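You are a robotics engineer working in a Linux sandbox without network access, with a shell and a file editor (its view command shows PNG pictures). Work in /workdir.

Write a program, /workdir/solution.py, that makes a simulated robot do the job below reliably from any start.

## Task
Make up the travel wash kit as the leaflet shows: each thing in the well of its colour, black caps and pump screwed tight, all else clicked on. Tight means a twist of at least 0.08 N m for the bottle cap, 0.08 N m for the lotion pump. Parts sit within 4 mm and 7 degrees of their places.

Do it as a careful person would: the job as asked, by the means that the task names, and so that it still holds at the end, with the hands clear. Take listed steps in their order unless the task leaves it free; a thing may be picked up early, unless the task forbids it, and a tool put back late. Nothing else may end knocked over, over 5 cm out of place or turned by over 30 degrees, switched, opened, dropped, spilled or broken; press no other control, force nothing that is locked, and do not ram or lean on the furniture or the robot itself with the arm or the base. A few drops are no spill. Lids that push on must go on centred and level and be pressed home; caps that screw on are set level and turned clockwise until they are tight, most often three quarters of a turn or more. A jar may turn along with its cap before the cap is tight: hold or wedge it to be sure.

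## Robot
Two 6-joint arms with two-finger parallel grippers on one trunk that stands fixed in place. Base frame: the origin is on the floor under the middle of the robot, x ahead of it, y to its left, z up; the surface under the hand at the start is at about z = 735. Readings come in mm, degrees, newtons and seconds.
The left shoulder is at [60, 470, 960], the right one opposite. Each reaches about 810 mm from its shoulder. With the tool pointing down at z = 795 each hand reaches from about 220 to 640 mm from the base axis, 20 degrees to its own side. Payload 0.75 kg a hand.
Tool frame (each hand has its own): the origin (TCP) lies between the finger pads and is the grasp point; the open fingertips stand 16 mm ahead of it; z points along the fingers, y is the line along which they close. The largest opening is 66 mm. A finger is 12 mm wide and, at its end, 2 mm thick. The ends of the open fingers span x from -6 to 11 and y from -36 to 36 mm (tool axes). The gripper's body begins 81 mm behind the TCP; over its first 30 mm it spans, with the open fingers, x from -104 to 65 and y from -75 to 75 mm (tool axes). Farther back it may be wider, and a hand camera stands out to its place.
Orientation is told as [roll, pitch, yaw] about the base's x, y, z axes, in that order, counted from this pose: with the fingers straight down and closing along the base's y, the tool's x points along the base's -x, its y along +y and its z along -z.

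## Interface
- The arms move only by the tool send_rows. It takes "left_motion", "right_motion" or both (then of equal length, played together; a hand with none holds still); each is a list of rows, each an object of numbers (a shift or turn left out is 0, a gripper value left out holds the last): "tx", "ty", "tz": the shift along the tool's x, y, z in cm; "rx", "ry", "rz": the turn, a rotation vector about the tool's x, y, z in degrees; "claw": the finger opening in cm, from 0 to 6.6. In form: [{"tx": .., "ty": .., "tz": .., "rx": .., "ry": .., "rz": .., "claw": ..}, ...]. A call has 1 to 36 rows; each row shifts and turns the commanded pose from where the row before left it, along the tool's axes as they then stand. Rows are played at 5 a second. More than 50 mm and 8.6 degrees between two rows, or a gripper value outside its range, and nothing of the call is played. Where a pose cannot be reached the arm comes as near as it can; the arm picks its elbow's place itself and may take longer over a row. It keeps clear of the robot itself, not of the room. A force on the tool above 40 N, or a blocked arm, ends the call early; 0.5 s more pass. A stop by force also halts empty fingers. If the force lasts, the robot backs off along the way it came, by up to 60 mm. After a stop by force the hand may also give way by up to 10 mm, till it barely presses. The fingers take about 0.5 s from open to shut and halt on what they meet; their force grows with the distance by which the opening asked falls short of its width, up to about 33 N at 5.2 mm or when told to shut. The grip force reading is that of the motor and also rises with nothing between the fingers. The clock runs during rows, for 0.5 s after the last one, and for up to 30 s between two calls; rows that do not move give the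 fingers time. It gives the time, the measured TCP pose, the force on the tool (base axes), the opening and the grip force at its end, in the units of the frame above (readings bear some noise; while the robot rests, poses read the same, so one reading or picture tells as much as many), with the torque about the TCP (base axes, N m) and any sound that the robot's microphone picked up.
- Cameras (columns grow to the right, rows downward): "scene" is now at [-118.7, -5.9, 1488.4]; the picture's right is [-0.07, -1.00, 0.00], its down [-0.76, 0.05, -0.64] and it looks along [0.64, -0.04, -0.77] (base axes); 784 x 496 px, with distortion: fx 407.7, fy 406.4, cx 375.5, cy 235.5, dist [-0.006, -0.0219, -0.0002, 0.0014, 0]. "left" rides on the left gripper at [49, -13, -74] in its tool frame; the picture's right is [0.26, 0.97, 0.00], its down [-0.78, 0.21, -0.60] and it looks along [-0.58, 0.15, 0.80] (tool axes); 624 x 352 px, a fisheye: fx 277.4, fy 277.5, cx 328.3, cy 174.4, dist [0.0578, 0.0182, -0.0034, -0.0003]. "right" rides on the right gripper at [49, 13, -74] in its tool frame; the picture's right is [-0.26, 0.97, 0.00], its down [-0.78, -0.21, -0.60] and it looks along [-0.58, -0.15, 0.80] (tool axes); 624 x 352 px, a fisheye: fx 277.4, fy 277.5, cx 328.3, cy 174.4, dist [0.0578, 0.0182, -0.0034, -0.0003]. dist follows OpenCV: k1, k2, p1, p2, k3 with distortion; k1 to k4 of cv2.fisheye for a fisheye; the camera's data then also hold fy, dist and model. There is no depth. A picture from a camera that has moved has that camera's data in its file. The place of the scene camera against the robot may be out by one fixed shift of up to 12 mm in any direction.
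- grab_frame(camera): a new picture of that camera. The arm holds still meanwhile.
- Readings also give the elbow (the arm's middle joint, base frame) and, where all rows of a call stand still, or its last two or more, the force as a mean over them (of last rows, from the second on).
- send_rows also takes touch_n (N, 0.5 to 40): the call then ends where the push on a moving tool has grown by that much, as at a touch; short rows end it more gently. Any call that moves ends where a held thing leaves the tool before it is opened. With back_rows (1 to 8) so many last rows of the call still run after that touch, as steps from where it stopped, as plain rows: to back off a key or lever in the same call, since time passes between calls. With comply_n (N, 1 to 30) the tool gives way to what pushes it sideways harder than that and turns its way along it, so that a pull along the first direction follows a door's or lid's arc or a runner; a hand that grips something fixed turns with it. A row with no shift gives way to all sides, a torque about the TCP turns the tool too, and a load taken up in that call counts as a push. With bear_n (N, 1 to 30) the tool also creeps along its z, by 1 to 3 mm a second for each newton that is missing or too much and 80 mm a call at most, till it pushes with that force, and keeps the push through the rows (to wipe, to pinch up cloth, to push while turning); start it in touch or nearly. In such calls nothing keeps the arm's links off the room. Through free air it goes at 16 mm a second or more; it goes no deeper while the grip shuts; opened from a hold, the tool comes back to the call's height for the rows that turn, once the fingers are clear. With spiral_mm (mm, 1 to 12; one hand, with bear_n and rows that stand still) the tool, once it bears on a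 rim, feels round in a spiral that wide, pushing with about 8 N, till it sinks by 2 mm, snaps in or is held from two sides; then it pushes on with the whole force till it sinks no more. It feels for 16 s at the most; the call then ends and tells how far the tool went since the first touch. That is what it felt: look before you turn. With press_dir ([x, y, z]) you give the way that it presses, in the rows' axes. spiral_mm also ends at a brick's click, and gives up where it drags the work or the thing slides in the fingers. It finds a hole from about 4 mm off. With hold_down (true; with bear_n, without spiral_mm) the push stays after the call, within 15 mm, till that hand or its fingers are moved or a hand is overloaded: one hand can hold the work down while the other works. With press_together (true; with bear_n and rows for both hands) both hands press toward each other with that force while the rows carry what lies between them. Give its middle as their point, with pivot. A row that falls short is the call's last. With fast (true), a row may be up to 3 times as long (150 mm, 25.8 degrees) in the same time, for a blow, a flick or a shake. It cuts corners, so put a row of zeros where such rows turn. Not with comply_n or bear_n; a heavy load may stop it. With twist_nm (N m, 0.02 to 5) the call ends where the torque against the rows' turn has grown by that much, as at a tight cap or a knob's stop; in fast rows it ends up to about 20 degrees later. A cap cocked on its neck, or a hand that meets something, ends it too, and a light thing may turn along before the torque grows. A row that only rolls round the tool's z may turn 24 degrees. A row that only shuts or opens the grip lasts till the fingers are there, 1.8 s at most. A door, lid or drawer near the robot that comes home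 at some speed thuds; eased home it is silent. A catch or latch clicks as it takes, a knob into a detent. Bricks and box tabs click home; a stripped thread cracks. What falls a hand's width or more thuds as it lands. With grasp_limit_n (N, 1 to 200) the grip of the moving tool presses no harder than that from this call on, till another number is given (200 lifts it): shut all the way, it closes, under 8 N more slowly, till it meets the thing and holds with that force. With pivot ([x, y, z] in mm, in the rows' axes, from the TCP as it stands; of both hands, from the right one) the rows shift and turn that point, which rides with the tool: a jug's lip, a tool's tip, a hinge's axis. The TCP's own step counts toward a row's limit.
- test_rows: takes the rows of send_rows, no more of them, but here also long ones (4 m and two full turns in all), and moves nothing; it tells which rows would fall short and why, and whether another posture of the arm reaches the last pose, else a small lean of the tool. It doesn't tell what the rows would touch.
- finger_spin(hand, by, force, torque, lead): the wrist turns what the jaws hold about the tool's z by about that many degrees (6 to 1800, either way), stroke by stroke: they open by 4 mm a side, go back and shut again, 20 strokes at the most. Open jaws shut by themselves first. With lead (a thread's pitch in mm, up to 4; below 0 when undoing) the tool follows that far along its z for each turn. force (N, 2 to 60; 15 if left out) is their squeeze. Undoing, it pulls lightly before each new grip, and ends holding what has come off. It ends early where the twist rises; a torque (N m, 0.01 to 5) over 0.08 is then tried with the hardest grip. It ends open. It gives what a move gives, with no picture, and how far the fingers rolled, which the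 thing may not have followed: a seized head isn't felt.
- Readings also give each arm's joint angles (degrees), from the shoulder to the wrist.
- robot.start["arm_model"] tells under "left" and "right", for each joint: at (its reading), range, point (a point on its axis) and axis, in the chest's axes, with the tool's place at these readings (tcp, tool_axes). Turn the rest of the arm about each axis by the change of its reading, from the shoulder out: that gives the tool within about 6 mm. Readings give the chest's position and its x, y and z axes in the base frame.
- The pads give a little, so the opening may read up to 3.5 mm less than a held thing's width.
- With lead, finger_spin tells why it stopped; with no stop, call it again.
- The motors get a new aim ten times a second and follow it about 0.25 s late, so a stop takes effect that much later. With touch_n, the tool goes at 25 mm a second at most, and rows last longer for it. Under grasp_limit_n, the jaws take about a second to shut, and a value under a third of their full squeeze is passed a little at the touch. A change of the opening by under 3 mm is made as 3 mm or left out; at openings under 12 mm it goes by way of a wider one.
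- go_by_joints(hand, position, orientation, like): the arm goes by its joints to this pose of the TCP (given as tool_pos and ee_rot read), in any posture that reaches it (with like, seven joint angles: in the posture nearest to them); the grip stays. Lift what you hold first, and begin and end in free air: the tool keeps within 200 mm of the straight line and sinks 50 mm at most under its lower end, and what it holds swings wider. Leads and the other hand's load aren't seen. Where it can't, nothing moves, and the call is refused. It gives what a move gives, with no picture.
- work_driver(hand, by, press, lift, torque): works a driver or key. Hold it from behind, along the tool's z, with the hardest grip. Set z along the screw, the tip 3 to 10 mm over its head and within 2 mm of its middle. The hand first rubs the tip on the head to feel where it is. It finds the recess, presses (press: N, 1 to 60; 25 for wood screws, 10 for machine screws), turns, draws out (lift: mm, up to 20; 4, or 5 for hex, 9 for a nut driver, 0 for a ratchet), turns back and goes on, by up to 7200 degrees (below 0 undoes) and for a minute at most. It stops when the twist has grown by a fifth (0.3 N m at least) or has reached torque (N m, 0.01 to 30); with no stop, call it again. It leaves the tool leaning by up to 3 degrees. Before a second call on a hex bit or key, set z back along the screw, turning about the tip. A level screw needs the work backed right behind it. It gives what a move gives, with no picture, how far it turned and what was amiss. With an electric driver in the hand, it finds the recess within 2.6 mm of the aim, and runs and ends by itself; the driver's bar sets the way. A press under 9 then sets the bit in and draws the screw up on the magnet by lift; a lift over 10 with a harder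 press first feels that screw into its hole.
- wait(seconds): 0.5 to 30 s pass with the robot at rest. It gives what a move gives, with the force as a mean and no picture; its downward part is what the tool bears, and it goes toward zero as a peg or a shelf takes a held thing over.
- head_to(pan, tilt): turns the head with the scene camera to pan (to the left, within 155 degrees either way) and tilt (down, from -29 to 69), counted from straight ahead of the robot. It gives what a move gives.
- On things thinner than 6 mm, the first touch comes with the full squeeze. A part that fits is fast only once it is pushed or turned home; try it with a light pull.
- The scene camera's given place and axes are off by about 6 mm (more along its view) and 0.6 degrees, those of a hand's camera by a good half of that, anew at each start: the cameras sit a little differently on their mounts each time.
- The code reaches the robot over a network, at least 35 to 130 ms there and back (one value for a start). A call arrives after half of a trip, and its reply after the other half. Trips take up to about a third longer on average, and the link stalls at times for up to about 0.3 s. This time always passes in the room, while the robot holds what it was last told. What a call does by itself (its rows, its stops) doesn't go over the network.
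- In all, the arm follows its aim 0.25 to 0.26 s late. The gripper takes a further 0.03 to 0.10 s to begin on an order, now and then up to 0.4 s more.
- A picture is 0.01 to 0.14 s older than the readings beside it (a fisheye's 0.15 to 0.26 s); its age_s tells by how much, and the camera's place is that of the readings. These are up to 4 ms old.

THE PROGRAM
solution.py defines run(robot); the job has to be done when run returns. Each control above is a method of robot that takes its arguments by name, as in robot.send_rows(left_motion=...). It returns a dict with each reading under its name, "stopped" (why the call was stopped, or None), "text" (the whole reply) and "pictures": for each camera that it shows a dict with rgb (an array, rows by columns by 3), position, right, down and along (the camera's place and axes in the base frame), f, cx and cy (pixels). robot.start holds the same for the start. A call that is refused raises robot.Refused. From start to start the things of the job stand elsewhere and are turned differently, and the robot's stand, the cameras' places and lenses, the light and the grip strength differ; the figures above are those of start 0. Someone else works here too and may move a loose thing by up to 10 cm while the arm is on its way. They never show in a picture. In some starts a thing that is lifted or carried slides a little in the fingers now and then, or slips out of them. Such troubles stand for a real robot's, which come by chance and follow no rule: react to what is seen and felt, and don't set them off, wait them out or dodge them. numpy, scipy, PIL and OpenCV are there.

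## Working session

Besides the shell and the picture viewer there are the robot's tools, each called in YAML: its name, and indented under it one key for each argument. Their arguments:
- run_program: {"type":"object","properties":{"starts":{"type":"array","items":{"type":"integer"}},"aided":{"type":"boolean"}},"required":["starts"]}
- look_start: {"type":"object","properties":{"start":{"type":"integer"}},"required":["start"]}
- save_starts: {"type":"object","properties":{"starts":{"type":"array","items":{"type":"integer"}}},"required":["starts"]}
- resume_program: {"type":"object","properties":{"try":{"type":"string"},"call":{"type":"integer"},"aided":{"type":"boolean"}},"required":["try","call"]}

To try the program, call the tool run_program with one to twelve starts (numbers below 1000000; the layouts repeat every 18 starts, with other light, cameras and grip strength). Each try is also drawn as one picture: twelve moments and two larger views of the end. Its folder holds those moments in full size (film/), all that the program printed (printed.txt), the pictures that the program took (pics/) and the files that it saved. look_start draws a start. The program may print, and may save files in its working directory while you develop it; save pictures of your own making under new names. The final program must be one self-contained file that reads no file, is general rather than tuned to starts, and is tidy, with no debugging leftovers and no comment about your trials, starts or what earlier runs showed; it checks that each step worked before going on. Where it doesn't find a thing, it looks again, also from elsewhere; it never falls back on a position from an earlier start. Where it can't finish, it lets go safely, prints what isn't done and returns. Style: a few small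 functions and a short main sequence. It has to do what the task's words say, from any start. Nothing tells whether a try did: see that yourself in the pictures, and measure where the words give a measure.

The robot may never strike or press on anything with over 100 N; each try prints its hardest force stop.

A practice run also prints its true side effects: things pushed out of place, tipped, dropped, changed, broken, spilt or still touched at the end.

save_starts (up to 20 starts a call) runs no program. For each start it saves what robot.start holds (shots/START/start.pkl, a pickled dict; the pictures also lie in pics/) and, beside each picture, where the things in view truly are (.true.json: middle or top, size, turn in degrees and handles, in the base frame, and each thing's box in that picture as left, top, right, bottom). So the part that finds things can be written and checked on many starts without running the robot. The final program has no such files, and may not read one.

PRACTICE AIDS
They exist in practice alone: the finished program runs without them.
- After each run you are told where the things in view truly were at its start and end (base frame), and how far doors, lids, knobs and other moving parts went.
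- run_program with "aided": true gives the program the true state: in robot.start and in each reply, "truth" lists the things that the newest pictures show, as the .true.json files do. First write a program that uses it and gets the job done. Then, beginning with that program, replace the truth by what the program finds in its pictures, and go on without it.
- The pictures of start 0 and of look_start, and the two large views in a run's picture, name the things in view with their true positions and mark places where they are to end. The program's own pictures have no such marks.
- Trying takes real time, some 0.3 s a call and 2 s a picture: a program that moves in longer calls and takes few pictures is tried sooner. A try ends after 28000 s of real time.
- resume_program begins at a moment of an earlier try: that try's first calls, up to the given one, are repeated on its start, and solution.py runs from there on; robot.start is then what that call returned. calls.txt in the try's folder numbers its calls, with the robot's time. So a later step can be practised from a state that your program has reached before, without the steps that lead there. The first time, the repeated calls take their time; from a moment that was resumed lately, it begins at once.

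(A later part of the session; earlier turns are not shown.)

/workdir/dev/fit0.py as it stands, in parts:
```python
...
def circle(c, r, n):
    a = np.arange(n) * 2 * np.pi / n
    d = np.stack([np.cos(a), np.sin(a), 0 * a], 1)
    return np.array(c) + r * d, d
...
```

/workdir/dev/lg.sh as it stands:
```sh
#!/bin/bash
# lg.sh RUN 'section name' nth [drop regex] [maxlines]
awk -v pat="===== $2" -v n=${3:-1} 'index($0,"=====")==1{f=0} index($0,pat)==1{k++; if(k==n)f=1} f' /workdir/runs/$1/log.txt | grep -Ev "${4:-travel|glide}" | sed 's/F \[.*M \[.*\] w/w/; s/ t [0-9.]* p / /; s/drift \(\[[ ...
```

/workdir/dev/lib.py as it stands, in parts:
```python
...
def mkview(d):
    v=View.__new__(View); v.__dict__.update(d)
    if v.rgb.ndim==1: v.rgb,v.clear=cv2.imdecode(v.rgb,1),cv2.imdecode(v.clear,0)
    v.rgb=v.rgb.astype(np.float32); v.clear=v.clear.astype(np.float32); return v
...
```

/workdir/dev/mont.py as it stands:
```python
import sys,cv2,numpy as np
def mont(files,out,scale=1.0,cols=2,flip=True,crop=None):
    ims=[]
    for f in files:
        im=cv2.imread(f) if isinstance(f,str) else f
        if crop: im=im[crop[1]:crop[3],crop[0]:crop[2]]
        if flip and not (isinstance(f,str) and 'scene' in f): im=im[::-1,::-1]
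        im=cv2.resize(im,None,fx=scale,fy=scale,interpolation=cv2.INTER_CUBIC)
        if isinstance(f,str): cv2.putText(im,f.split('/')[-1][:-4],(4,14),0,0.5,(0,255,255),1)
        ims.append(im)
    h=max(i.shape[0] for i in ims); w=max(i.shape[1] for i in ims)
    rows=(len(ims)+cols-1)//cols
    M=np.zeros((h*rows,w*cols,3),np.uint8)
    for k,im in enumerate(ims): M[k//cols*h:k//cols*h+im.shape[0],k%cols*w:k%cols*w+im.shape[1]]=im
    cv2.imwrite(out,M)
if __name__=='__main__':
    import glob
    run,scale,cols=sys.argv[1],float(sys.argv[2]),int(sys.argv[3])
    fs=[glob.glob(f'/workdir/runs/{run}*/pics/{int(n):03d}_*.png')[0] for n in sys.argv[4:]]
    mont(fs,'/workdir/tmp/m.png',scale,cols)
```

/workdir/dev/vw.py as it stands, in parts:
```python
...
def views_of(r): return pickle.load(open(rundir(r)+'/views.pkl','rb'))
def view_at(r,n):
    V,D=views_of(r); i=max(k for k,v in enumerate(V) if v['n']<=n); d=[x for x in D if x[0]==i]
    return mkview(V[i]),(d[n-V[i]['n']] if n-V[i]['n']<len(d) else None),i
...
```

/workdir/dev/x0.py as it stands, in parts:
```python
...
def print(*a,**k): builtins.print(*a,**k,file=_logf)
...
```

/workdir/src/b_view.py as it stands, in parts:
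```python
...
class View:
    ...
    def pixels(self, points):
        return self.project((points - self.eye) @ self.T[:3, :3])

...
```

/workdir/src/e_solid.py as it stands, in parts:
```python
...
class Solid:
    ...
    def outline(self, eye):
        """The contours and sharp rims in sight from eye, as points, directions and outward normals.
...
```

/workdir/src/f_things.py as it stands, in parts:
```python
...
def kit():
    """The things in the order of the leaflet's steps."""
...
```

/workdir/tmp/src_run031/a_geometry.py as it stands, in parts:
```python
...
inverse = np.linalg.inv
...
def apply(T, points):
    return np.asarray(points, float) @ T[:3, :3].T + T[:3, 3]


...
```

run_program:
  starts: [117,121,123,127,110,113]
  aided: true

```text
start 117: the program ran to its end; ended at 3372 s after 1820 calls; force stops 0; side effects: none; picture: runs/032_start117/film.png
truly, at the start (base frame, mm): wash kit caddy middle [456.0, -82.0, 751.0], turned -90.0 degrees; shampoo bottle middle [648.0, 226.0, 774.0], turned 18.0 degrees; conditioner bottle middle [396.0, 226.0, 774.0], turned 79.0 degrees; lotion bottle middle [328.0, -46.0, 774.0], turned -20.0 degrees; day cream pot middle [410.0, -260.0, 750.0], turned 174.0 degrees; night cream pot middle [379.0, 127.0, 750.0], turned 60.0 degrees; toothbrush handle middle [488.0, 77.0, 770.0], turned 40.0 degrees; lip balm middle [361.0, -186.0, 766.0], turned -149.0 degrees; bottle nozzle middle [294.0, -100.0, 743.0], turned 39.0 degrees; bottle cap middle [306.0, 279.0, 747.0], turned -153.0 degrees; bottle nozzle middle [359.0, 62.0, 743.0], turned -154.0 degrees; bottle cap middle [576.0, 236.0, 747.0], turned -150.0 degrees; pot lid middle [435.0, 320.0, 740.0], turned -109.0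 degrees; pot lid middle [512.0, 230.0, 740.0], turned 156.0 degrees; lotion pump middle [299.0, -194.0, 750.0], turned 100.0 degrees; pump cover middle [365.0, -350.0, 747.0], turned -11.0 degrees
truly, at the end (base frame, mm): wash kit caddy middle [456.0, -82.0, 751.0], turned -91.0 degrees; shampoo bottle middle [491.0, -16.0, 780.0], turned 86.0 degrees; conditioner bottle middle [490.0, -82.0, 780.0], turned 87.0 degrees; lotion bottle middle [490.0, -148.0, 780.0], turned 89.0 degrees; day cream pot middle [429.0, -2.0, 770.0], turned -178.0 degrees; night cream pot middle [428.0, -58.0, 770.0], turned 93.0 degrees; toothbrush handle middle [427.0, -113.0, 776.0], turned -9.0 degrees; lip balm middle [427.0, -163.0, 772.0], turned -132.0 degrees; bottle cap middle [491.0, -16.0, 820.0], turned -86.0 degrees; bottle cap middle [490.0, -82.0, 820.0], turned 54.0 degrees; pot lid middle [428.0, -58.0, 785.0], turned 161.0 degrees; pot lid middle [429.0, -2.0, 785.0], turned 128.0 degrees; lotion pump middle [490.0, -148.0, 803.0], turned 44.0 degrees; pump cover middle [490.0, -148.0, 836.0], turned 6.0 degrees; toothbrush cover middle [427.0, -113.0, 839.0], turned -171.0 degrees; roller spool middle [300.0, 600.0, 774.0], turned -90.0 degrees
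undone []

start 121: the program ran to its end; ended at 3276 s after 1848 calls; force stops 0; side effects: none; picture: runs/032_start121/film.png
truly, at the start (base frame, mm): wash kit caddy middle [505.0, -123.0, 751.0], turned -87.0 degrees; shampoo bottle middle [376.0, 238.0, 774.0], turned -120.0 degrees; conditioner bottle middle [360.0, 121.0, 774.0], turned -131.0 degrees; lotion bottle middle [517.0, 223.0, 774.0], turned 43.0 degrees; day cream pot middle [491.0, 147.0, 750.0], turned 7.0 degrees; night cream pot middle [310.0, 58.0, 750.0], turned -83.0 degrees; toothbrush handle middle [304.0, -189.0, 770.0], turned 149.0 degrees; lip balm middle [362.0, -190.0, 766.0], turned -90.0 degrees; bottle nozzle middle [373.0, -233.0, 743.0], turned -49.0 degrees; bottle cap middle [343.0, 178.0, 747.0], turned 166.0 degrees; bottle nozzle middle [514.0, 52.0, 743.0], turned -89.0 degrees; bottle cap middle [454.0, 287.0, 747.0], turned 177.0 degrees; pot lid middle [644.0, 300.0, 740.0], turned 96.0 degrees; pot lid middle [347.0, -79.0, 740.0], turned 124.0 degrees; lotion pump middle [358.0, -347.0, 750.0], turned -66.0 degrees; pump cover middle [375.0, -5.0, 747.0], turned -39.0 degrees
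truly, at the end (base frame, mm): wash kit caddy middle [505.0, -123.0, 751.0], turned -87.0 degrees; shampoo bottle middle [535.0, -56.0, 780.0], turned 90.0 degrees; conditioner bottle middle [539.0, -122.0, 780.0], turned -90.0 degrees; lotion bottle middle [542.0, -187.0, 780.0], turned 93.0 degrees; day cream pot middle [472.0, -44.0, 770.0], turned -36.0 degrees; night cream pot middle [475.0, -100.0, 770.0], turned -114.0 degrees; toothbrush handle middle [478.0, -157.0, 776.0], turned 169.0 degrees; lip balm middle [481.0, -207.0, 772.0], turned -77.0 degrees; bottle cap middle [539.0, -122.0, 820.0], turned -25.0 degrees; bottle cap middle [535.0, -56.0, 820.0], turned -58.0 degrees; pot lid middle [472.0, -44.0, 785.0], turned 53.0 degrees; pot lid middle [475.0, -100.0, 785.0], turned 36.0 degrees; lotion pump middle [542.0, -187.0, 810.0], turned -144.0 degrees; pump cover middle [375.0, -5.0, 747.0], turned -39.0 degrees; toothbrush head middle [478.0, -157.0, 834.0], turned -84.0 degrees; toothbrush cover middle [478.0, -157.0, 839.0], turned -166.0 degrees
undone ['lotion pump', 'pump cover']

start 123: the program ran to its end; ended at 4216 s after 2392 calls; force stops 0; side effects: none; picture: runs/032_start123/film.png
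truly, at the start (base frame, mm): wash kit caddy middle [560.0, -86.0, 751.0], turned -90.0 degrees; shampoo bottle middle [485.0, 109.0, 774.0], turned -68.0 degrees; conditioner bottle middle [399.0, 91.0, 774.0], turned 32.0 degrees; lotion bottle middle [536.0, 203.0, 774.0], turned -173.0 degrees; day cream pot middle [366.0, 237.0, 750.0], turned -144.0 degrees; night cream pot middle [614.0, 223.0, 750.0], turned -149.0 degrees; toothbrush handle middle [404.0, -159.0, 770.0], turned 1.0 degrees; lip balm middle [686.0, -317.0, 766.0], turned 94.0 degrees; bottle nozzle middle [473.0, 295.0, 743.0], turned 151.0 degrees; bottle cap middle [422.0, -106.0, 747.0], turned 135.0 degrees; bottle nozzle middle [457.0, 161.0, 743.0], turned 22.0 degrees; bottle cap middle [428.0, 15.0, 747.0], turned 123.0 degrees; pot lid middle [557.0, 97.0, 740.0], turned -138.0 degrees; pot lid middle [456.0, 227.0, 740.0], turned -133.0 degrees; lotion pump middle [423.0, -277.0, 750.0], turned 122.0 degrees; pump cover middle [502.0, -274.0, 747.0], turned -167.0 degrees
truly, at the end (base frame, mm): wash kit caddy middle [556.0, -88.0, 751.0], turned -91.0 degrees; shampoo bottle middle [590.0, -22.0, 780.0], turned -90.0 degrees; conditioner bottle middle [589.0, -88.0, 780.0], turned -91.0 degrees; lotion bottle middle [589.0, -154.0, 780.0], turned 89.0 degrees; day cream pot middle [527.0, -8.0, 770.0], turned -59.0 degrees; night cream pot middle [527.0, -63.0, 770.0], turned 162.0 degrees; toothbrush handle middle [527.0, -119.0, 776.0], turned -38.0 degrees; lip balm middle [526.0, -170.0, 772.0], turned 100.0 degrees; bottle cap middle [589.0, -88.0, 820.0], turned 26.0 degrees; bottle cap middle [590.0, -22.0, 820.0], turned -23.0 degrees; pot lid middle [527.0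, -63.0, 785.0], turned 167.0 degrees; pot lid middle [527.0, -8.0, 785.0], turned 119.0 degrees; lotion pump middle [589.0, -154.0, 803.0], turned 35.0 degrees; pump cover middle [589.0, -154.0, 836.0], turned -166.0 degrees; toothbrush head middle [527.0, -118.0, 834.0], turned -97.0 degrees; toothbrush cover middle [527.0, -119.0, 839.0], turned -171.0 degrees
undone []

start 127: the program ran to its end; ended at 3700 s after 1996 calls; force stops 0; side effects: none; picture: runs/032_start127/film.png
truly, at the start (base frame, mm): wash kit caddy middle [511.0, -44.0, 751.0], turned -90.0 degrees; shampoo bottle middle [504.0, 317.0, 774.0], turned 142.0 degrees; conditioner bottle middle [349.0, 48.0, 774.0], turned -59.0 degrees; lotion bottle middle [363.0, 168.0, 774.0], turned -29.0 degrees; day cream pot middle [402.0, -312.0, 750.0], turned -11.0 degrees; night cream pot middle [484.0, 119.0, 750.0], turned 162.0 degrees; toothbrush handle middle [413.0, -99.0, 770.0], turned -157.0 degrees; lip balm middle [334.0, -184.0, 766.0], turned 27.0 degrees; bottle nozzle middle [454.0, 276.0, 743.0], turned 176.0 degrees; bottle cap middle [515.0, 207.0, 747.0], turned 149.0 degrees; bottle nozzle middle [603.0, 334.0, 743.0], turned 97.0 degrees; bottle cap middle [456.0, 191.0, 747.0], turned 60.0 degrees; pot lid middle [433.0, 334.0, 740.0], turned 174.0 degrees; pot lid middle [362.0, 307.0, 740.0], turned 32.0 degrees; lotion pump middle [509.0, -219.0, 750.0], turned -143.0 degrees; pump cover middle [343.0, -109.0, 747.0], turned 18.0 degrees
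truly, at the end (base frame, mm): wash kit caddy middle [510.0, -44.0, 751.0], turned -91.0 degrees; shampoo bottle middle [545.0, 22.0, 780.0], turned 86.0 degrees; conditioner bottle middle [545.0, -44.0, 780.0], turned -93.0 degrees; lotion bottle middle [544.0, -110.0, 780.0], turned -91.0 degrees; day cream pot middle [483.0, 37.0, 770.0], turned 103.0 degrees; night cream pot middle [482.0, -20.0, 770.0], turned 171.0 degrees; toothbrush handle middle [482.0, -75.0, 776.0], turned -178.0 degrees; lip balm middle [481.0, -126.0, 772.0], turned 28.0 degrees; bottle cap middle [545.0, -44.0, 820.0], turned 29.0 degrees; bottle cap middle [545.0, 22.0, 820.0], turned -87.0 degrees; pot lid middle [483.0, 37.0, 786.0], turned 112.0 degrees; pot lid middle [482.0, -20.0, 785.0], turned 77.0 degrees; lotion pump middle [544.0, -110.0, 803.0], turned 62.0 degrees; pump cover middle [544.0, -110.0, 836.0], turned 52.0 degrees; toothbrush cover middle [482.0, -75.0, 839.0], turned 180.0 degrees; roller spool middle [350.0, 600.0, 774.0], turned -90.0 degrees
undone []

start 110: the program ran to its end; ended at 3326 s after 1844 calls; force stops 0; side effects: none; picture: runs/032_start110/film.png
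truly, at the start (base frame, mm): wash kit caddy middle [450.0, -102.0, 751.0], turned -89.0 degrees; shampoo bottle middle [560.0, 261.0, 774.0], turned -63.0 degrees; conditioner bottle middle [363.0, 165.0, 774.0], turned 5.0 degrees; lotion bottle middle [443.0, 236.0, 774.0], turned 88.0 degrees; day cream pot middle [288.0, -186.0, 750.0], turned -110.0 degrees; night cream pot middle [274.0, 211.0, 750.0], turned -142.0 degrees; toothbrush handle middle [352.0, -375.0, 770.0], turned -75.0 degrees; lip balm middle [501.0, -248.0, 766.0], turned -170.0 degrees; bottle nozzle middle [400.0, 40.0, 743.0], turned -90.0 degrees; bottle cap middle [287.0, -56.0, 747.0], turned 0.0 degrees; bottle nozzle middle [364.0, 270.0, 743.0], turned -172.0 degrees; bottle cap middle [294.0, 148.0, 747.0], turned 175.0 degrees; pot lid middle [338.0, 34.0, 740.0], turned 156.0 degrees; pot lid middle [555.0, 161.0, 740.0], turned -64.0 degrees; lotion pump middle [315.0, -296.0, 750.0], turned -132.0 degrees; pump cover middle [494.0, -409.0, 747.0], turned -6.0 degrees
truly, at the end (base frame, mm): wash kit caddy middle [451.0, -100.0, 751.0], turned -88.0 degrees; shampoo bottle middle [483.0, -33.0, 780.0], turned -91.0 degrees; conditioner bottle middle [485.0, -99.0, 780.0], turned 89.0 degrees; lotion bottle middle [487.0, -165.0, 780.0], turned 90.0 degrees; day cream pot middle [419.0, -22.0, 770.0], turned -126.0 degrees; night cream pot middle [421.0, -78.0, 770.0], turned -51.0 degrees; toothbrush handle middle [423.0, -133.0, 776.0], turned -91.0 degrees; lip balm middle [425.0, -183.0, 772.0], turned -177.0 degrees; bottle cap middle [485.0, -99.0, 820.0], turned 152.0 degrees; bottle cap middle [483.0, -33.0, 820.0], turned -33.0 degrees; pot lid middle [419.0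, -22.0, 785.0], turned 136.0 degrees; pot lid middle [421.0, -78.0, 785.0], turned -62.0 degrees; lotion pump middle [487.0, -165.0, 803.0], turned 109.0 degrees; pump cover middle [487.0, -165.0, 836.0], turned 7.0 degrees; toothbrush head middle [423.0, -133.0, 834.0], turned -92.0 degrees; toothbrush cover middle [423.0, -133.0, 839.0], turned 147.0 degrees
undone []

start 113: the program ran to its end; ended at 5298 s after 2872 calls; force stops 0; side effects: none; picture: runs/032_start113/film.png
truly, at the start (base frame, mm): wash kit caddy middle [502.0, 42.0, 751.0], turned -91.0 degrees; shampoo bottle middle [487.0, 232.0, 774.0], turned -165.0 degrees; conditioner bottle middle [542.0, 296.0, 774.0], turned -58.0 degrees; lotion bottle middle [307.0, 297.0, 774.0], turned -65.0 degrees; day cream pot middle [394.0, -113.0, 750.0], turned 116.0 degrees; night cream pot middle [347.0, -246.0, 750.0], turned 59.0 degrees; toothbrush handle middle [310.0, 73.0, 770.0], turned 63.0 degrees; lip balm middle [318.0, -324.0, 766.0], turned -74.0 degrees; bottle nozzle middle [389.0, 138.0, 743.0], turned 52.0 degrees; bottle cap middle [311.0, -106.0, 747.0], turned -50.0 degrees; bottle nozzle middle [401.0, 245.0, 743.0], turned -107.0 degrees; bottle cap middle [701.0, 323.0, 747.0], turned -101.0 degrees; pot lid middle [400.0, 354.0, 740.0], turned -43.0 degrees; pot lid middle [299.0, 162.0, 740.0], turned 41.0 degrees; lotion pump middle [662.0, -260.0, 750.0], turned 126.0 degrees; pump cover middle [381.0, -38.0, 747.0], turned -106.0 degrees
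truly, at the end (base frame, mm): wash kit caddy middle [503.0, 41.0, 751.0], turned -92.0 degrees; shampoo bottle middle [539.0, 106.0, 780.0], turned -95.0 degrees; conditioner bottle middle [537.0, 40.0, 780.0], turned -95.0 degrees; lotion bottle middle [535.0, -26.0, 780.0], turned -93.0 degrees; day cream pot middle [477.0, 122.0, 770.0], turned 154.0 degrees; night cream pot middle [475.0, 66.0, 770.0], turned 175.0 degrees; toothbrush handle middle [473.0, 10.0, 776.0], turned 66.0 degrees; lip balm middle [471.0, -40.0, 772.0], turned -22.0 degrees; bottle cap middle [537.0, 40.0, 820.0], turned 143.0 degrees; bottle cap middle [539.0, 106.0, 820.0], turned 66.0 degrees; pot lid middle [477.0, 122.0, 785.0], turned -63.0 degrees; pot lid middle [475.0, 66.0, 785.0], turned 30.0 degrees; lotion pump middle [535.0, -26.0, 803.0], turned 70.0 degrees; pump cover middle [535.0, -26.0, 836.0], turned -134.0 degrees; toothbrush head middle [473.0, 10.0, 834.0], turned -130.0 degrees; toothbrush cover middle [473.0, 10.0, 839.0], turned 154.0 degrees
undone ['bottle nozzle']
```

```bash
cd /workdir && cat > dev/odd.sh <<'E'
bash /workdir/dev/sm.sh $1 | sed 's/ p[0-9]*\b//g' | tr '|' '\n' | grep -v "^ *[a-z ]*@[0-9]* \(ATT0/[0-9.]* \)\?\(h[0-9.]* \)*\([LR][0-9]*>stage \)\?\([LR][0-9]* \)\?\(SLID \)*\(BLOCK(o[0-9]*) PULL[0-9./]* snap PUSHED(o[0-9]*) \)\?\(snap \)\?\(-\?[0-9]*!\? \)*z[-0-9.]*/t[0-9.]* \(\[END.*\)\?$" | cut -c1-${2:-330}
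E
bash dev/odd.sh 032
```

```text
--- 032_start110 
 tion bottle@409 L0>stage R12 BLOCK(o37) z-1.4/t0.8 
 lotion pump@872 R48 BLOCK(o80) -24 -54! -84! z-0.6/t1.6 
 brush cover@3007 h0.74 R78 SLID BLOCK(o250) SLID snap z-1.3/t1.0 
--- 032_start113 
 ttle nozzle@486 L12 SLID BLOCK(o41) PULL0.00/166 PUSHED(o45) z2.6/t5.1 z3.4/t7.6 z3.6/t8.7 z3.0/t5.2 z3.3/t7.0 z3.5/t8.1 PUSHED(o61) z2.2/t5.1 z2.8/t7.8 z3.1/t9.3 L18 PULL0.00/70 [it does not come off again] z2.6/t2.7 z3.4/t6.8 z3.7/t7.5 PUSHED(o80) z1.7/t4.9 z2.7/t8.5 z2.9/t9.8 [given up] 
 bottle cap@1403 L30 168! 72! snap -24 -54 -84! -114! z0.0/t0.8 
 hbrush head@2822 R24 BLOCK(o253) SLID BLOCK(o260) SLID SLID BLOCK(o267) SLID SLID BLOCK(o274) SLID SLID BLOCK(o284) PULL0.80/46 SLID SLID BLOCK(o293) SLID [it does not go into its seat] R24 BLOCK(o306) BLOCK(o313) BLOCK(o319) BLOCK(o325) BLOCK(o331) BLOCK(o337) [it does not go into its seat] R18 SLID SLID BLOCK(o351) SLID SLID 
 brush cover@3749 h0.12 h0.62 R54 BLOCK(o386) BLOCK(o396) BLOCK(o407) BLOCK(o417) BLOCK(o427) BLOCK(o437) [it does not go into its seat] h0.11 h0.57 R54 BLOCK(o454) BLOCK(o464) BLOCK(o474) BLOCK(o484) BLOCK(o494) BLOCK(o504) [it does not go into its seat] h0.13 h0.59 R54 snap z-0.9/t1.2 [END t 5297.8 real 7311]
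--- 032_start117 
 ttle nozzle@635 R12 BLOCK(o52) snap z-0.3/t0.3 
 brush cover@2872 h0.58 R72 BLOCK(o234) BLOCK(o244) BLOCK(o254) snap z-0.6/t1.2 
--- 032_start121 
 ttle nozzle@654 L18>stage R12 [it is not where it was] ATT67/0.81 R66 BLOCK(o66) PULL0.08/86 snap PUSHED(o70) z0.6/t3.9 
 lotion pump@918 R66 BLOCK(o85) [it is not where it was] unseen unseen unseen [it is not in its seat] ATT89/0.25 [it is not where it seemed to be] unseen unseen unseen [it is not in its seat] [given up] 
 hbrush head@2751 R0 SLID BLOCK(o227) SLID SLID BLOCK(o234) SLID SLID snap z0.2/t0.9 
 brush cover@3019 h0.75 R78 snap PUSHED(o259) z-1.9/t1.7 
--- 032_start123 
 mpoo bottle@196 L6>stage R42 BLOCK(o14) z-1.0/t0.5 
 bottle cap@1887 R30 BLOCK(o155) 0 -40 -70! -100! z0.3/t0.6 
 pump cover@2307 R18 BLOCK(o189) SLID BLOCK(o206) PULL0.53/38 BLOCK(o224) PULL0.53/36 snap z-0.1/t0.7 
 t cream pot@2888 L18>stage <stopped in row 12 (left hand): the held thing left the tool; the commanded > [it is not in the fingers as it should be] ATT0/0.83 L18>stage <stopped in row 10 (left hand): the held thing left the tool; the commanded > [it is not in the fingers as it should be] ATT0/0.78 L18>stage R18 z0.5/t0.7 
 pot lid@3329 L36 snap PUSHED(o304) z-0.6/t0.2 
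 hbrush head@3622 R12 BLOCK(o324) BLOCK(o331) SLID BLOCK(o340) PULL0.74/62 SLID SLID BLOCK(o350) SLID snap z0.7/t1.1 
--- 032_start127 
 mpoo bottle@200 L42 SLID BLOCK(o9) z-0.6/t0.5 
 pump cover@1919 R18 BLOCK(o163) PULL0.67/46 snap z0.1/t0.9 
 hbrush head@2815 R12 SLID BLOCK(o241) BLOCK(o251) PULL0.76/71 SLID BLOCK(o258) SLID BLOCK(o268) SLID SLID BLOCK(o278) SLID SLID snap z1.6/t1.7 
 brush cover@3319 h0.22 h0.56 R42 <right hand out of reach, approached as far as the arm can: row 29 (row 29: > SLID BLOCK(o305) SLID SLID snap z-0.7/t1.4 
```

```bash
cd /workdir && bash dev/lg.sh 032_start121 'lotion pump' 1 'glide|down 0.0|travel|caddy \[' 140 | cut -c1-190 | sed -n '18,62p'
```

```text
 down 1.3 [ 532.07 -191.49 834.53] err [ 1.16 1.13 10.07] [ 0.52 -0.53 0.16] w 30.0 31.5 
 #o 85 blocked
 see lotion pump [-1.51 -1.23 -0.48] [-0.57 -2.22 0.01] 0.84 216 ^o 86
 see lotion bottle [-0.02 -0.22 -0.08] [-0.21 0.1 0.23] 0.79 226 ^o 87
 see lotion pump [-1.58 -3.62 -1.28] [ 0.41 -1.3 -0.03] 0.84 148 ^o 88
 see lotion bottle [ 0.22 -0.15 -0.07] [-0.32 -0.1 0.31] 0.8 237 ^o 89
 see lotion pump [-2.1 -6.29 -3.64] [ 0.45 -1.45 -0.04] 0.86 131 ^o 90
 see lotion bottle [-0.05 0.29 -0.01] [ 0.95 0.13 -0.04] 0.8 166 ^o 91
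 down 0.4 [ 533.3 -186.56 835.68] err [0.37 0.59 7.71] [ 0.1 -0.39 -0.06] w 30.0 32.0 
 down 1.2 [ 534. -186.65 835.55] err [1.07 0.5 7.59] [ 0.16 -0.68 0.04] w 30.0 32.1 
 strokes right 6 78 96 helper 30 1.27
 down 0.2 [440.69 -25.79 785.36] err [-0.37 -0.83 -0.17] [-0.17 0.02 -0.09] w 0.0 25.1 
 down 0.4 [441.41 -26.49 785.55] err [ 0.34 -1.52 0.02] [-0.38 -0.21 -0.03] w 0.0 25.0 
 down 1.2 [441.72 -26.78 785.34] err [ 0.65 -1.81 -0.19] [-0.51 -0.39 0.02] w 0.0 25.5 
 down 2.0 [441.72 -26.78 785.33] err [ 0.66 -1.81 -0.2 ] [-0.59 -0.44 0.02] w 0.0 25.5 
 down 3.2 [441.62 -26.69 785.33] err [ 0.56 -1.72 -0.2 ] [-0.64 -0.56 -0.23] w 0.0 24.7 
 down 4.6 [441.62 -26.6 785.34] err [ 0.55 -1.63 -0.19] [-0.82 -0.47 -0.23] w 0.0 25.2 
 see lotion pump [0.72 6.67 0.51] [-0.1 0.78 0. ] 0.54 66 ^o 92
lotion pump: it is not where it was
 see lotion bottle [-0.21 0.21 -0.04] [ 0.05 -0.1 0.32] 0.85 42 ^o 93
 see lotion pump [-0.35 1.26 11.56] [-0.1 0.25 -0. ] 0.48 90 ^o 94
 INSPECT lotion pump False [-0.03 0.12 7. ] 0.9
 TRUTH lotion pump [543.0, -184.0, 813.0] y-161.0 t11;
 see lotion bottle [ 0.1 0.44 -0.17] [-0.3 0.43 -0.5 ] 0.85 84 ^o 95
 see lotion pump [ 0.14 1.8 10.77] [ 1.28 0.36 -0.01] 0.44 166 ^o 96
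 INSPECT lotion pump False [0.04 0.15 7. ] 1.2
 TRUTH lotion pump [543.0, -184.0, 813.0] y-161.0 t11;
 see lotion bottle [ 0.08 0.01 -0.15] [-0.52 0.32 -0.32] 0.82 123 ^o 97
 see lotion pump [0.15 2.65 9.67] [ 0.77 2.16 -0.02] 0.41 219 ^o 98
 INSPECT lotion pump False [0.03 0.18 7. ] 1.4
 TRUTH lotion pump [543.0, -184.0, 813.0] y-161.0 t11;
lotion pump: it is not in its seat
 search lotion pump 0.98@736,-462t113 0.86@755,-473t70 
 see lotion pump [-3.51 2.23 -4.42] [ -29.49 8.63 -136.51] 0.27 121 ^o 99
 ATTITUDE 89 0.25
 TRUTH lotion pump [543.0, -184.0, 813.0] y-161.0 t11;
lotion pump: it is not where it seemed to be
 search lotion pump 0.73@766,-477t90 0.71@738,-455t71 NONE
 search lotion pump 0.73@766,-477t90 0.71@738,-455t71 NONE
 see lotion bottle [0.09 0.27 0. ] [-0.11 0.11 0.87] 0.89 40 ^o 100
 see lotion pump [-0.08 0.13 -0.22] [-0.84 -0.33 0. ] 0.42 69 ^o 101
 INSPECT lotion pump False [-0. 0. 0.] 0.2
 TRUTH lotion pump [543.0, -184.0, 813.0] y-161.0 t11;
 see lotion bottle [ 0.23 0.4 -0.13] [-0.3 0.36 -0.34] 0.81 75 ^o 102
 see lotion pump [0.81 0.74 2.92] [ 3.26 4.68 -0.04] 0.41 154 ^o 103
```

```bash
cd /workdir && bash dev/lg.sh 032_start121 'lotion pump' 1 'glide|travel|caddy \[' 140 | cut -c1-190 | sed -n '2,24p'; cat dev/om2.py; python3 dev/om2.py 0.75 4 121:83,85,86,88,90,92,94,98
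```

```text
===== lotion pump t 918.4 call 534 real 1118
 plan lotion pump 5.5 right 66 w 31 46 115 21 [ 540.67 -188.78 805.37] True
 see lotion pump [-0.58 0.3 0.47] [-0.01 0.01 -0.63] 0.86 163 ^o 73
 see lotion pump [-0.48 0.1 0.02] [ 0.23 0.12 -0.47] 0.96 181 ^o 74
 see lotion pump [-0.8 0.2 -0.56] [ 0.54 0.3 -0.5 ] 0.96 147 ^o 75
 gripped [ 362.02 -368.1 757.43] err [0.14 0.15 0.06] [-0.11 -0.4 -0.28] w 30.0 32.2 
 see lotion pump [-0.2 -0.14 -0.72] [-0.32 -0.14 0.06] 0.88 117 ^o 76
 see lotion pump [-1.85 -0.65 -0.49] [ 0.67 -1.25 -0. ] 0.92 141 ^o 77
 see lotion bottle [-0.23 -0.09 -0.19] [-0.19 0.21 -0.33] 0.92 309 ^o 78
 see lotion pump [-1.81 -0.37 -0.32] [ 0.5 -1.05 -0.01] 0.93 150 ^o 79
 see lotion bottle [-0.05 -0.27 -0.18] [-0.29 0.15 -0.18] 0.92 309 ^o 80
 down 0.0 [ 531.21 -192.45 878.45] err [ 0.29 0.22 54.07] [ 0.45 -0.45 -0.27] w 30.0 32.0 
 down 0.0 [ 530.89 -192.44 875.74] err [-0.03 0.23 51.35] [ 0.39 -0.35 -0.26] w 30.0 31.6 
 down 0.0 [ 531.26 -192.24 872.81] err [ 0.34 0.43 48.42] [ 0.4 -0.34 -0.16] w 30.0 31.9 
 down 0.0 [ 531.15 -192.31 870.51] err [ 0.23 0.36 46.12] [ 0.4 -0.34 -0.26] w 30.0 31.5 
 see lotion pump [-1.65 0.32 0.15] [-0.46 -1.31 -0.01] 0.93 140 ^o 81
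 see lotion bottle [-0.27 -0.28 -0.14] [-0.36 0.44 -0.1 ] 0.88 265 ^o 82
 see lotion pump [-1.32 -0.85 -0.2 ] [-0.87 -1.84 0.01] 0.94 214 ^o 83
 see lotion bottle [0.02 0.24 0. ] [ 1.47 -0.19 -0.13] 0.86 159 ^o 84
 down 0.0 [ 531.08 -191.2 834.98] err [ 0.17 1.42 10.52] [ 0.27 -0.19 -0. ] w 30.0 32.2 
 down 0.6 [ 531.27 -190.66 834.76] err [ 0.36 1.96 10.3 ] [ 0.49 -0.55 0.08] w 30.0 32.1 
 down 1.3 [ 532.07 -191.49 834.53] err [ 1.16 1.13 10.07] [ 0.52 -0.53 0.16] w 30.0 31.5 
 #o 85 blocked
# om2.py scale cols RUN:n-m ...
import sys,glob; sys.path.insert(0,'/workdir/dev')
from mont import mont
import cv2
ims=[]
for a in sys.argv[3:]:
    r,ns=a.split(':'); run=glob.glob(f'/workdir/runs/*_start{r}')[-1] if r.isdigit() else glob.glob(f'/workdir/runs/{r}*')[0]
    if r.isdigit(): run=sorted(glob.glob(f'/workdir/runs/*_start{r}'))[-1]
    for n in ns.split(','):
        ims+=[cv2.imread(f'{run}/o{k:03d}.jpg') for k in range(int(n.split('-')[0]),int(n.split('-')[-1])+1)]
mont(ims,'/workdir/tmp/m.png',float(sys.argv[1]),int(sys.argv[2]),flip=False)
```

View /workdir/tmp/m.png

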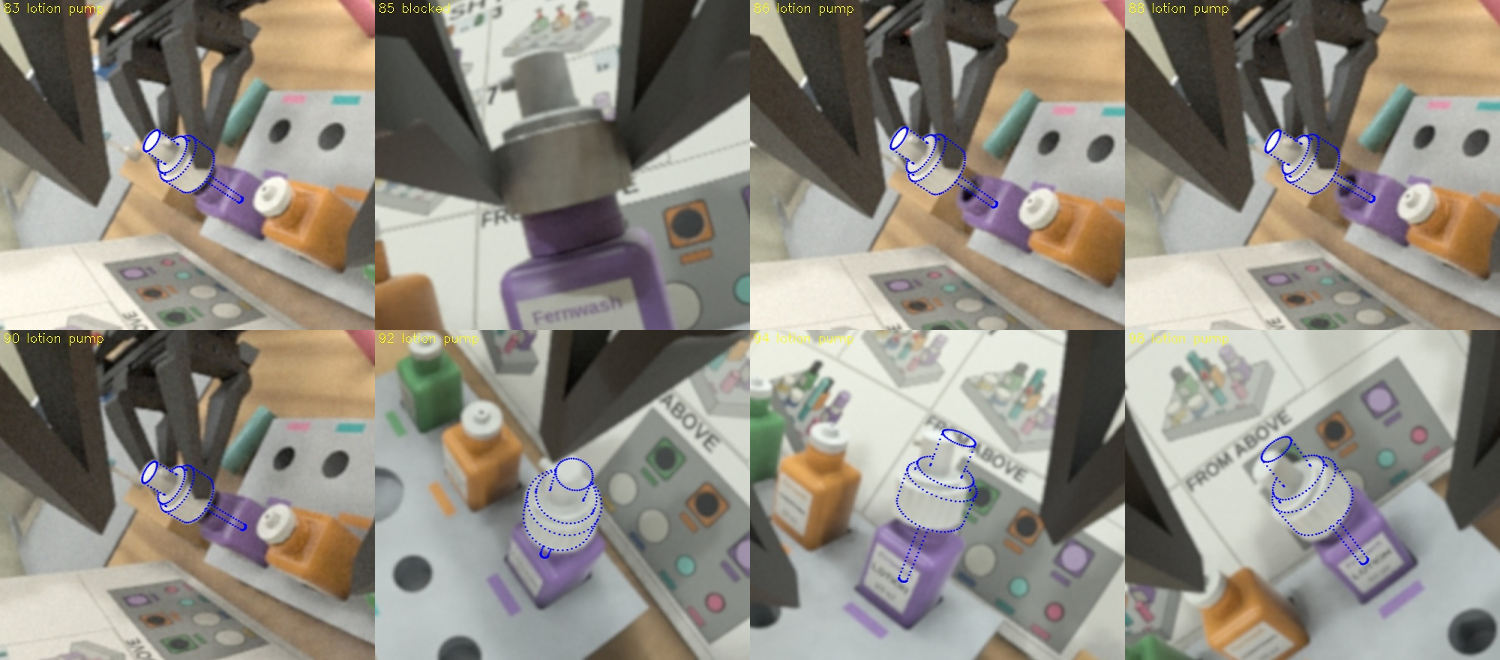

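```bash
cd /workdir && cat dev/vw.py; cat dev/off.py | head -40; bash dev/lg.sh 032_start113 'bottle nozzle' 1 'glide|travel|caddy \[|see ' 140 | cut -c1-150 | sed -n '2,50p'
```

```text
# vw.py scale cols START:n,n -> whole views for overlay numbers
import sys; sys.path.insert(0,'/workdir/dev')
from lib import *
@functools.cache
def rundir(r): return sorted(glob.glob(f'/workdir/runs/*_start{r}' if str(r).isdigit() else f'/workdir/runs/{r}'))[-1]
@functools.cache
def views_of(r): return pickle.load(open(rundir(r)+'/views.pkl','rb'))
def view_at(r,n):
    V,D=views_of(r); i=max(k for k,v in enumerate(V) if v['n']<=n); d=[x for x in D if x[0]==i]
    return mkview(V[i]),(d[n-V[i]['n']] if n-V[i]['n']<len(d) else None),i
if __name__=='__main__':
    pics=[]
    for a in sys.argv[3:]:
        r,ns=a.split(':')
        for n in map(int,ns.split(',')):
            v,d,i=view_at(r,n); im=np.clip((v.rgb[...,::-1]/255)**.8*255,0,255).astype(np.uint8)[::-1,::-1].copy()
            cv2.putText(im,f'{r}:{n}',(4,20),0,.7,(0,255,255),2); pics.append(im)
    mont(pics,'/workdir/tmp/m.png',float(sys.argv[1]),int(sys.argv[2]),flip=False)
# offline bench from a run's state.pkl
import sys,pickle; sys.path.insert(0,'/workdir/dev')
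from lib import *
class FakeRobot:
    class Refused(Exception): pass
    def __init__(s,start): s.start=start
def load(run,k=0,views=True):
    run=sorted(glob.glob(f'/workdir/runs/{run}'))[-1]
    P=pickle.load(open(run+'/state.pkl','rb')); V,_=pickle.load(open(run+'/views.pkl','rb'))
    st=P['states'][k] if isinstance(k,int) else [s for s in P['states'] if s['tag']==k][0]
    b=Bench(FakeRobot(P['start']))
    b.fixtures=[Thing('leaflet',LEAFLET),Thing('leaflet',LEAFLET),Thing('wall',box(100,2000,0,2000))]
    for t,(n,T,p) in zip([b.caddy,b.stand]+b.fixtures+b.strangers+b.things,st['things']): t.T,t.placed=T,p
    for a,e,g in zip(b.arms,st['errors'],st['grey']): a.errors,a.grey=(e if len(e)==14 else np.r_[e[:6],0,0,e[9:]]),g
    b.scene=mkview(st['scene']); own,other=b.fixtures[:2]
    on_table, aside = TABLE[..., 0] > own.T[0, 3] - 335, other.T[1, 3] - TABLE[..., 1]
    b.ours, b.theirs = on_table & (aside > 170), on_table & (aside < 350)
    b.views=[mkview(v) for v in V if views]; b.truth=P['start'].get('truth',[]); b.P=P; b.run=run
    for v in b.views:
        a=b.arms[v.side=='right']; v.T=a.camera(v.read,a.errors); v.grey=a.grey
    return b
def show_all(b,v,things,scale=2):
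    im=None
    for th in things:
        if th.T is not None and th.shape.high<500: im=overlay(v,placed(th.T,th.shape.outline(apply(inverse(th.T),v.eye))),scale=scale,im=im)
    return im
===== bottle nozzle t 486.6 call 301 real 497
 plan bottle nozzle 3.1 left 12 w 19.4 34.4 -45 -36 [534.43 109.13 811.28] True ^o 32 ^o 33 ^o 34
 gripped [387.63 138.26 760.95] err [-0.38 -1.07 -0.53] [ 0.39 0.12 -0.12] w 17.7 32.6  ^o 35 ^o 36 ^o 37 ^o 38 ^o 39
 SLID ^o 40
 #o 41 blocked
 PULL changed 0.0 166
 down 0.0 [534.02 109.69 855.43] err [-0.17 0.54 12.31] [ 0.01 -0. 0.03] w 17.7 33.4 
 down 0.0 [533.91 109.69 852.53] err [-0.27 0.54 9.42] [0.07 0.08 0.03] w 17.7 33.0 
 down 0.0 [534.01 109.67 850.91] err [-0.18 0.52 7.8 ] [-0.06 -0.08 0.01] w 17.7 32.6 
 down 0.2 [533.7 109.96 847.42] err [-0.49 0.81 4.31] [ 0. -0. 0.01] w 17.7 32.6 
 down 0.0 [533.69 109.76 844.82] err [-0.49 0.61 1.71] [0.06 0.08 0. ] w 17.7 33.0 
 down 0.0 [534.19 109.35 842.91] err [-0. 0.2 -0.2] [-0. 0. -0.] w 17.7 33.0 
 down 0.1 [534.68 109.04 842.7 ] err [ 0.49 -0.11 -0.41] [-0.13 -0.16 -0.01] w 17.7 32.9 
 down 0.8 [535.08 108.84 842.6 ] err [ 0.89 -0.31 -0.52] [-0.12 -0.16 -0. ] w 17.7 32.9 
 down 1.5 [535.58 108.43 842.68] err [ 1.39 -0.72 -0.43] [-0.25 -0.31 -0.01] w 17.7 33.0  ^o 42 ^o 43 ^o 44
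 down 0.0 [535.87 108.13 849.25] err [ 0.86 -1.36 1.59] [ 0. -0.22 -0.06] w 10.8 0.0 
 down 0.2 [534.97 109.1 845.65] err [-0.05 -0.39 -2.01] [ 0. -0.21 -0.08] w 10.8 0.0 
 down 0.0 [535.36 108.79 845.73] err [ 0.35 -0.7 -1.92] [-0.12 -0.37 -0.08] w 10.8 0.0 
 down 0.6 [535.46 108.79 845.53] err [ 0.45 -0.7 -2.12] [-0.12 -0.37 -0.08] w 10.8 0.0 
 down 1.4 [535.36 108.79 845.33] err [ 0.35 -0.71 -2.33] [-0.19 -0.45 -0.09] w 10.8 0.0 
 down 2.3 [534.96 109.28 845.23] err [-0.05 -0.21 -2.43] [-0.19 -0.45 -0.09] w 10.8 0.2 
 down 3.4 [534.86 109.18 845.23] err [-0.15 -0.31 -2.43] [-0.19 -0.45 -0.09] w 10.8 0.0 
 down 4.9 [534.57 109.29 845.14] err [-0.45 -0.21 -2.52] [-0.12 -0.37 -0.09] w 10.8 0.1 
 down 6.6 [534.57 109.28 844.94] err [-0.45 -0.21 -2.72] [-0.12 -0.37 -0.09] w 10.8 0.0 
 down 8.2 [534.47 109.6 844.65] err [-0.55 0.1 -3.01] [-0. -0.21 -0.09] w 10.8 0.1 
 down 9.7 [534.66 109.58 844.13] err [-0.35 0.09 -3.52] [-0.13 -0.37 -0.09] w 10.8 0.0 
 down 11.1 [534.56 109.59 844.04] err [-0.45 0.09 -3.62] [-0.06 -0.29 -0.09] w 10.8 0.0 
 down 12.8 [534.37 109.89 843.65] err [-0.65 0.4 -4. ] [ 0.08 -0.27 -0.07] w 10.8 0.1 
 down 14.3 [534.57 109.39 843.55] err [-0.45 -0.1 -4.11] [ 0.01 -0.35 -0.07] w 10.8 0.0 
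 down 15.9 [534.57 109.28 843.24] err [-0.45 -0.21 -4.42] [-0.05 -0.43 -0.07] w 10.8 0.0 
 #o 45 pushed ^o 46 ^o 47
 INSPECT bottle nozzle True [-0.37 0.84 2.56] 5.1
 TRUTH bottle nozzl [536.0, 108.0, 824.0] y61.0 t10; ^o 48 ^o 49
 INSPECT bottle nozzle True [-0.71 0.33 3.37] 7.6
 TRUTH bottle nozzl [536.0, 108.0, 824.0] y61.0 t10; ^o 50 ^o 51
 INSPECT bottle nozzle True [-0.63 0.2 3.56] 8.7
 TRUTH bottle nozzl [536.0, 108.0, 824.0] y61.0 t10; ^o 52 ^o 53
 INSPECT bottle nozzle True [-0.5 0.94 2.96] 5.2
 TRUTH bottle nozzl [536.0, 108.0, 824.0] y61.0 t10; ^o 54 ^o 55
 INSPECT bottle nozzle True [-1.11 0.33 3.31] 7.0
 TRUTH bottle nozzl [536.0, 108.0, 824.0] y61.0 t10; ^o 56 ^o 57
 INSPECT bottle nozzle True [-0.73 0.27 3.53] 8.1
 TRUTH bottle nozzl [536.0, 108.0, 824.0] y61.0 t10; ^o 58 ^o 59 ^o 60
 down 0.0 [533.8 108.45 844.45] err [ 0.56 -1.33 -1.12] [-0.19 -0.22 -0.13] w 10.8 0.4 
 down 0.0 [534. 108.34 844.44] err [ 0.75 -1.44 -1.13] [-0.32 -0.37 -0.13] w 10.8 0.3 
 down 0.6 [533.79 108.63 844.33] err [ 0.55 -1.15 -1.24] [-0.46 -0.39 -0.17] w 10.8 0.0 
 down 1.4 [533.29 109.4 844.41] err [ 0.04 -0.38 -1.16] [-0.58 -0.54 -0.18] w 10.8 0.1 
 down 2.4 [533.19 109.61 844.42] err [-0.06 -0.17 -1.15] [-0.52 -0.46 -0.17] w 10.8 0.3 
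 down 3.6 [532.89 109.92 844.63] err [-0.35 0.14 -0.94] [-0.39 -0.3 -0.27] w 10.8 0.0 
```

```bash
cd /workdir && python3 - <<'P'
import glob,re,collections
out=collections.defaultdict(list)
for d in sorted(glob.glob('runs/03[012]_*')):
    last=None; snap=False; base=None
    for l in open(d+'/log.txt'):
        if l.startswith('====='): name=l[6:].split(' t ')[0]
        if 'heard: snap' in l: snap=True
        m=re.match(r'\s+down ([\d.]+).* F \[(.*?)\] M',l)
        if m:
            F=float(m[2].split()[2]); last=(float(m[1]),F)
            if snap: out[name].append(f'{last[0]:.0f}/{F:.0f}'); snap=False; last=None
        if 'pushed' in l and '#o' in l:
            if last: out[name].append(f'NO{d[-3:]}:{last[0]:.0f}/{last[1]:.0f}')
            elif out[name]: out[name][-1]+='p'
for k,v in out.items(): print(k,' '.join(sorted(v,key=lambda s:-float(re.findall(r'(\d+)/',s)[0]))[:24]),len(v))
P
python3 dev/om2.py 0.75 4 113:41,44,45,51,61,80; cp tmp/m.png tmp/m1.png; python3 - <<'P'
import sys; sys.path.insert(0,'/workdir/dev')
from vw import *
V,D=views_of(121); pics=[]
for n in (83,88,90):
    v,d,i=view_at(121,n)
    for k in (i-1,):
        v=mkview(V[k]); im=np.clip((v.rgb[...,::-1]/255)**.8*255,0,255).astype(np.uint8)
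        th=kit()[5]; T=d[2]; c=v.pixels(apply(T,0*Z)); print(n,v.eye-T[:3,3],mkview(V[i]).eye-T[:3,3])
        im=cv2.resize(im,None,fx=3,fy=3,interpolation=cv2.INTER_CUBIC)
        for u in v.pixels(apply(T,th.outline(apply(inverse(T),v.eye))[:,0]))*3+1: cv2.circle(im,(int(u[0]),int(u[1])),1,(255,0,0),-1)
        pics.append(cv2.getRectSubPix(im,(400,400),tuple(map(float,c*3)))[::-1,::-1].copy())
mont(pics,'/workdir/tmp/m.png',1,3,flip=False)
P
```

```text
bottle nozzle NO113:16/40 NO113:15/31 NO113:14/31 12/27p 12/26p 11/28p 10/21p 10/22p 10/23p 10/26p 9/21 9/20 9/19 9/24 9/24p 9/22 9/20 9/20 9/20 8/18 8/17 8/18p 8/18 8/18 57
pump cover 8/22 8/20 7/17 7/19 7/17 7/17 6/16 6/20 6/22 5/18 5/17 5/19 5/18 4/11 4/8 4/12 3/13 2/7 2/7 2/8 2/12 2/15 2/10 1/15 26
pot lid NOt90:14/-0 9/22 9/22p 9/21 8/24p 8/19 8/21 8/19 8/22 8/21 7/19 7/18 7/18 7/19 7/17 7/20 7/17 7/20 7/21 6/23p 6/19 5/15 5/13 5/18 55
toothbrush head 11/22p 10/24p 9/20 9/20p 9/20 8/20 8/20 7/19p 7/16p 7/17p 7/18 7/20 7/18 6/14 6/18 6/17 5/13 5/13 5/14 5/18 4/10 4/14 4/15p 4/15 28
brush cover 9/19 9/21p 8/20 8/23 8/19 8/23 8/18 8/19 8/19 8/20 8/19 8/20 8/20 6/14 5/12 5/13 5/15 5/20p 4/14 4/11 4/13 4/14 4/13 4/14 26
night cream pot NOt81:4/17 1
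bottle cap 0/2 1
83 [-172.46  161.23   95.6 ] [ 20.01 215.97 135.4 ]
88 [-174.33  160.72   83.18] [ 16.25 214.54 121.11]
90 [-173.47  161.76   95.9 ] [ 17.5  216.79 133.59]
```

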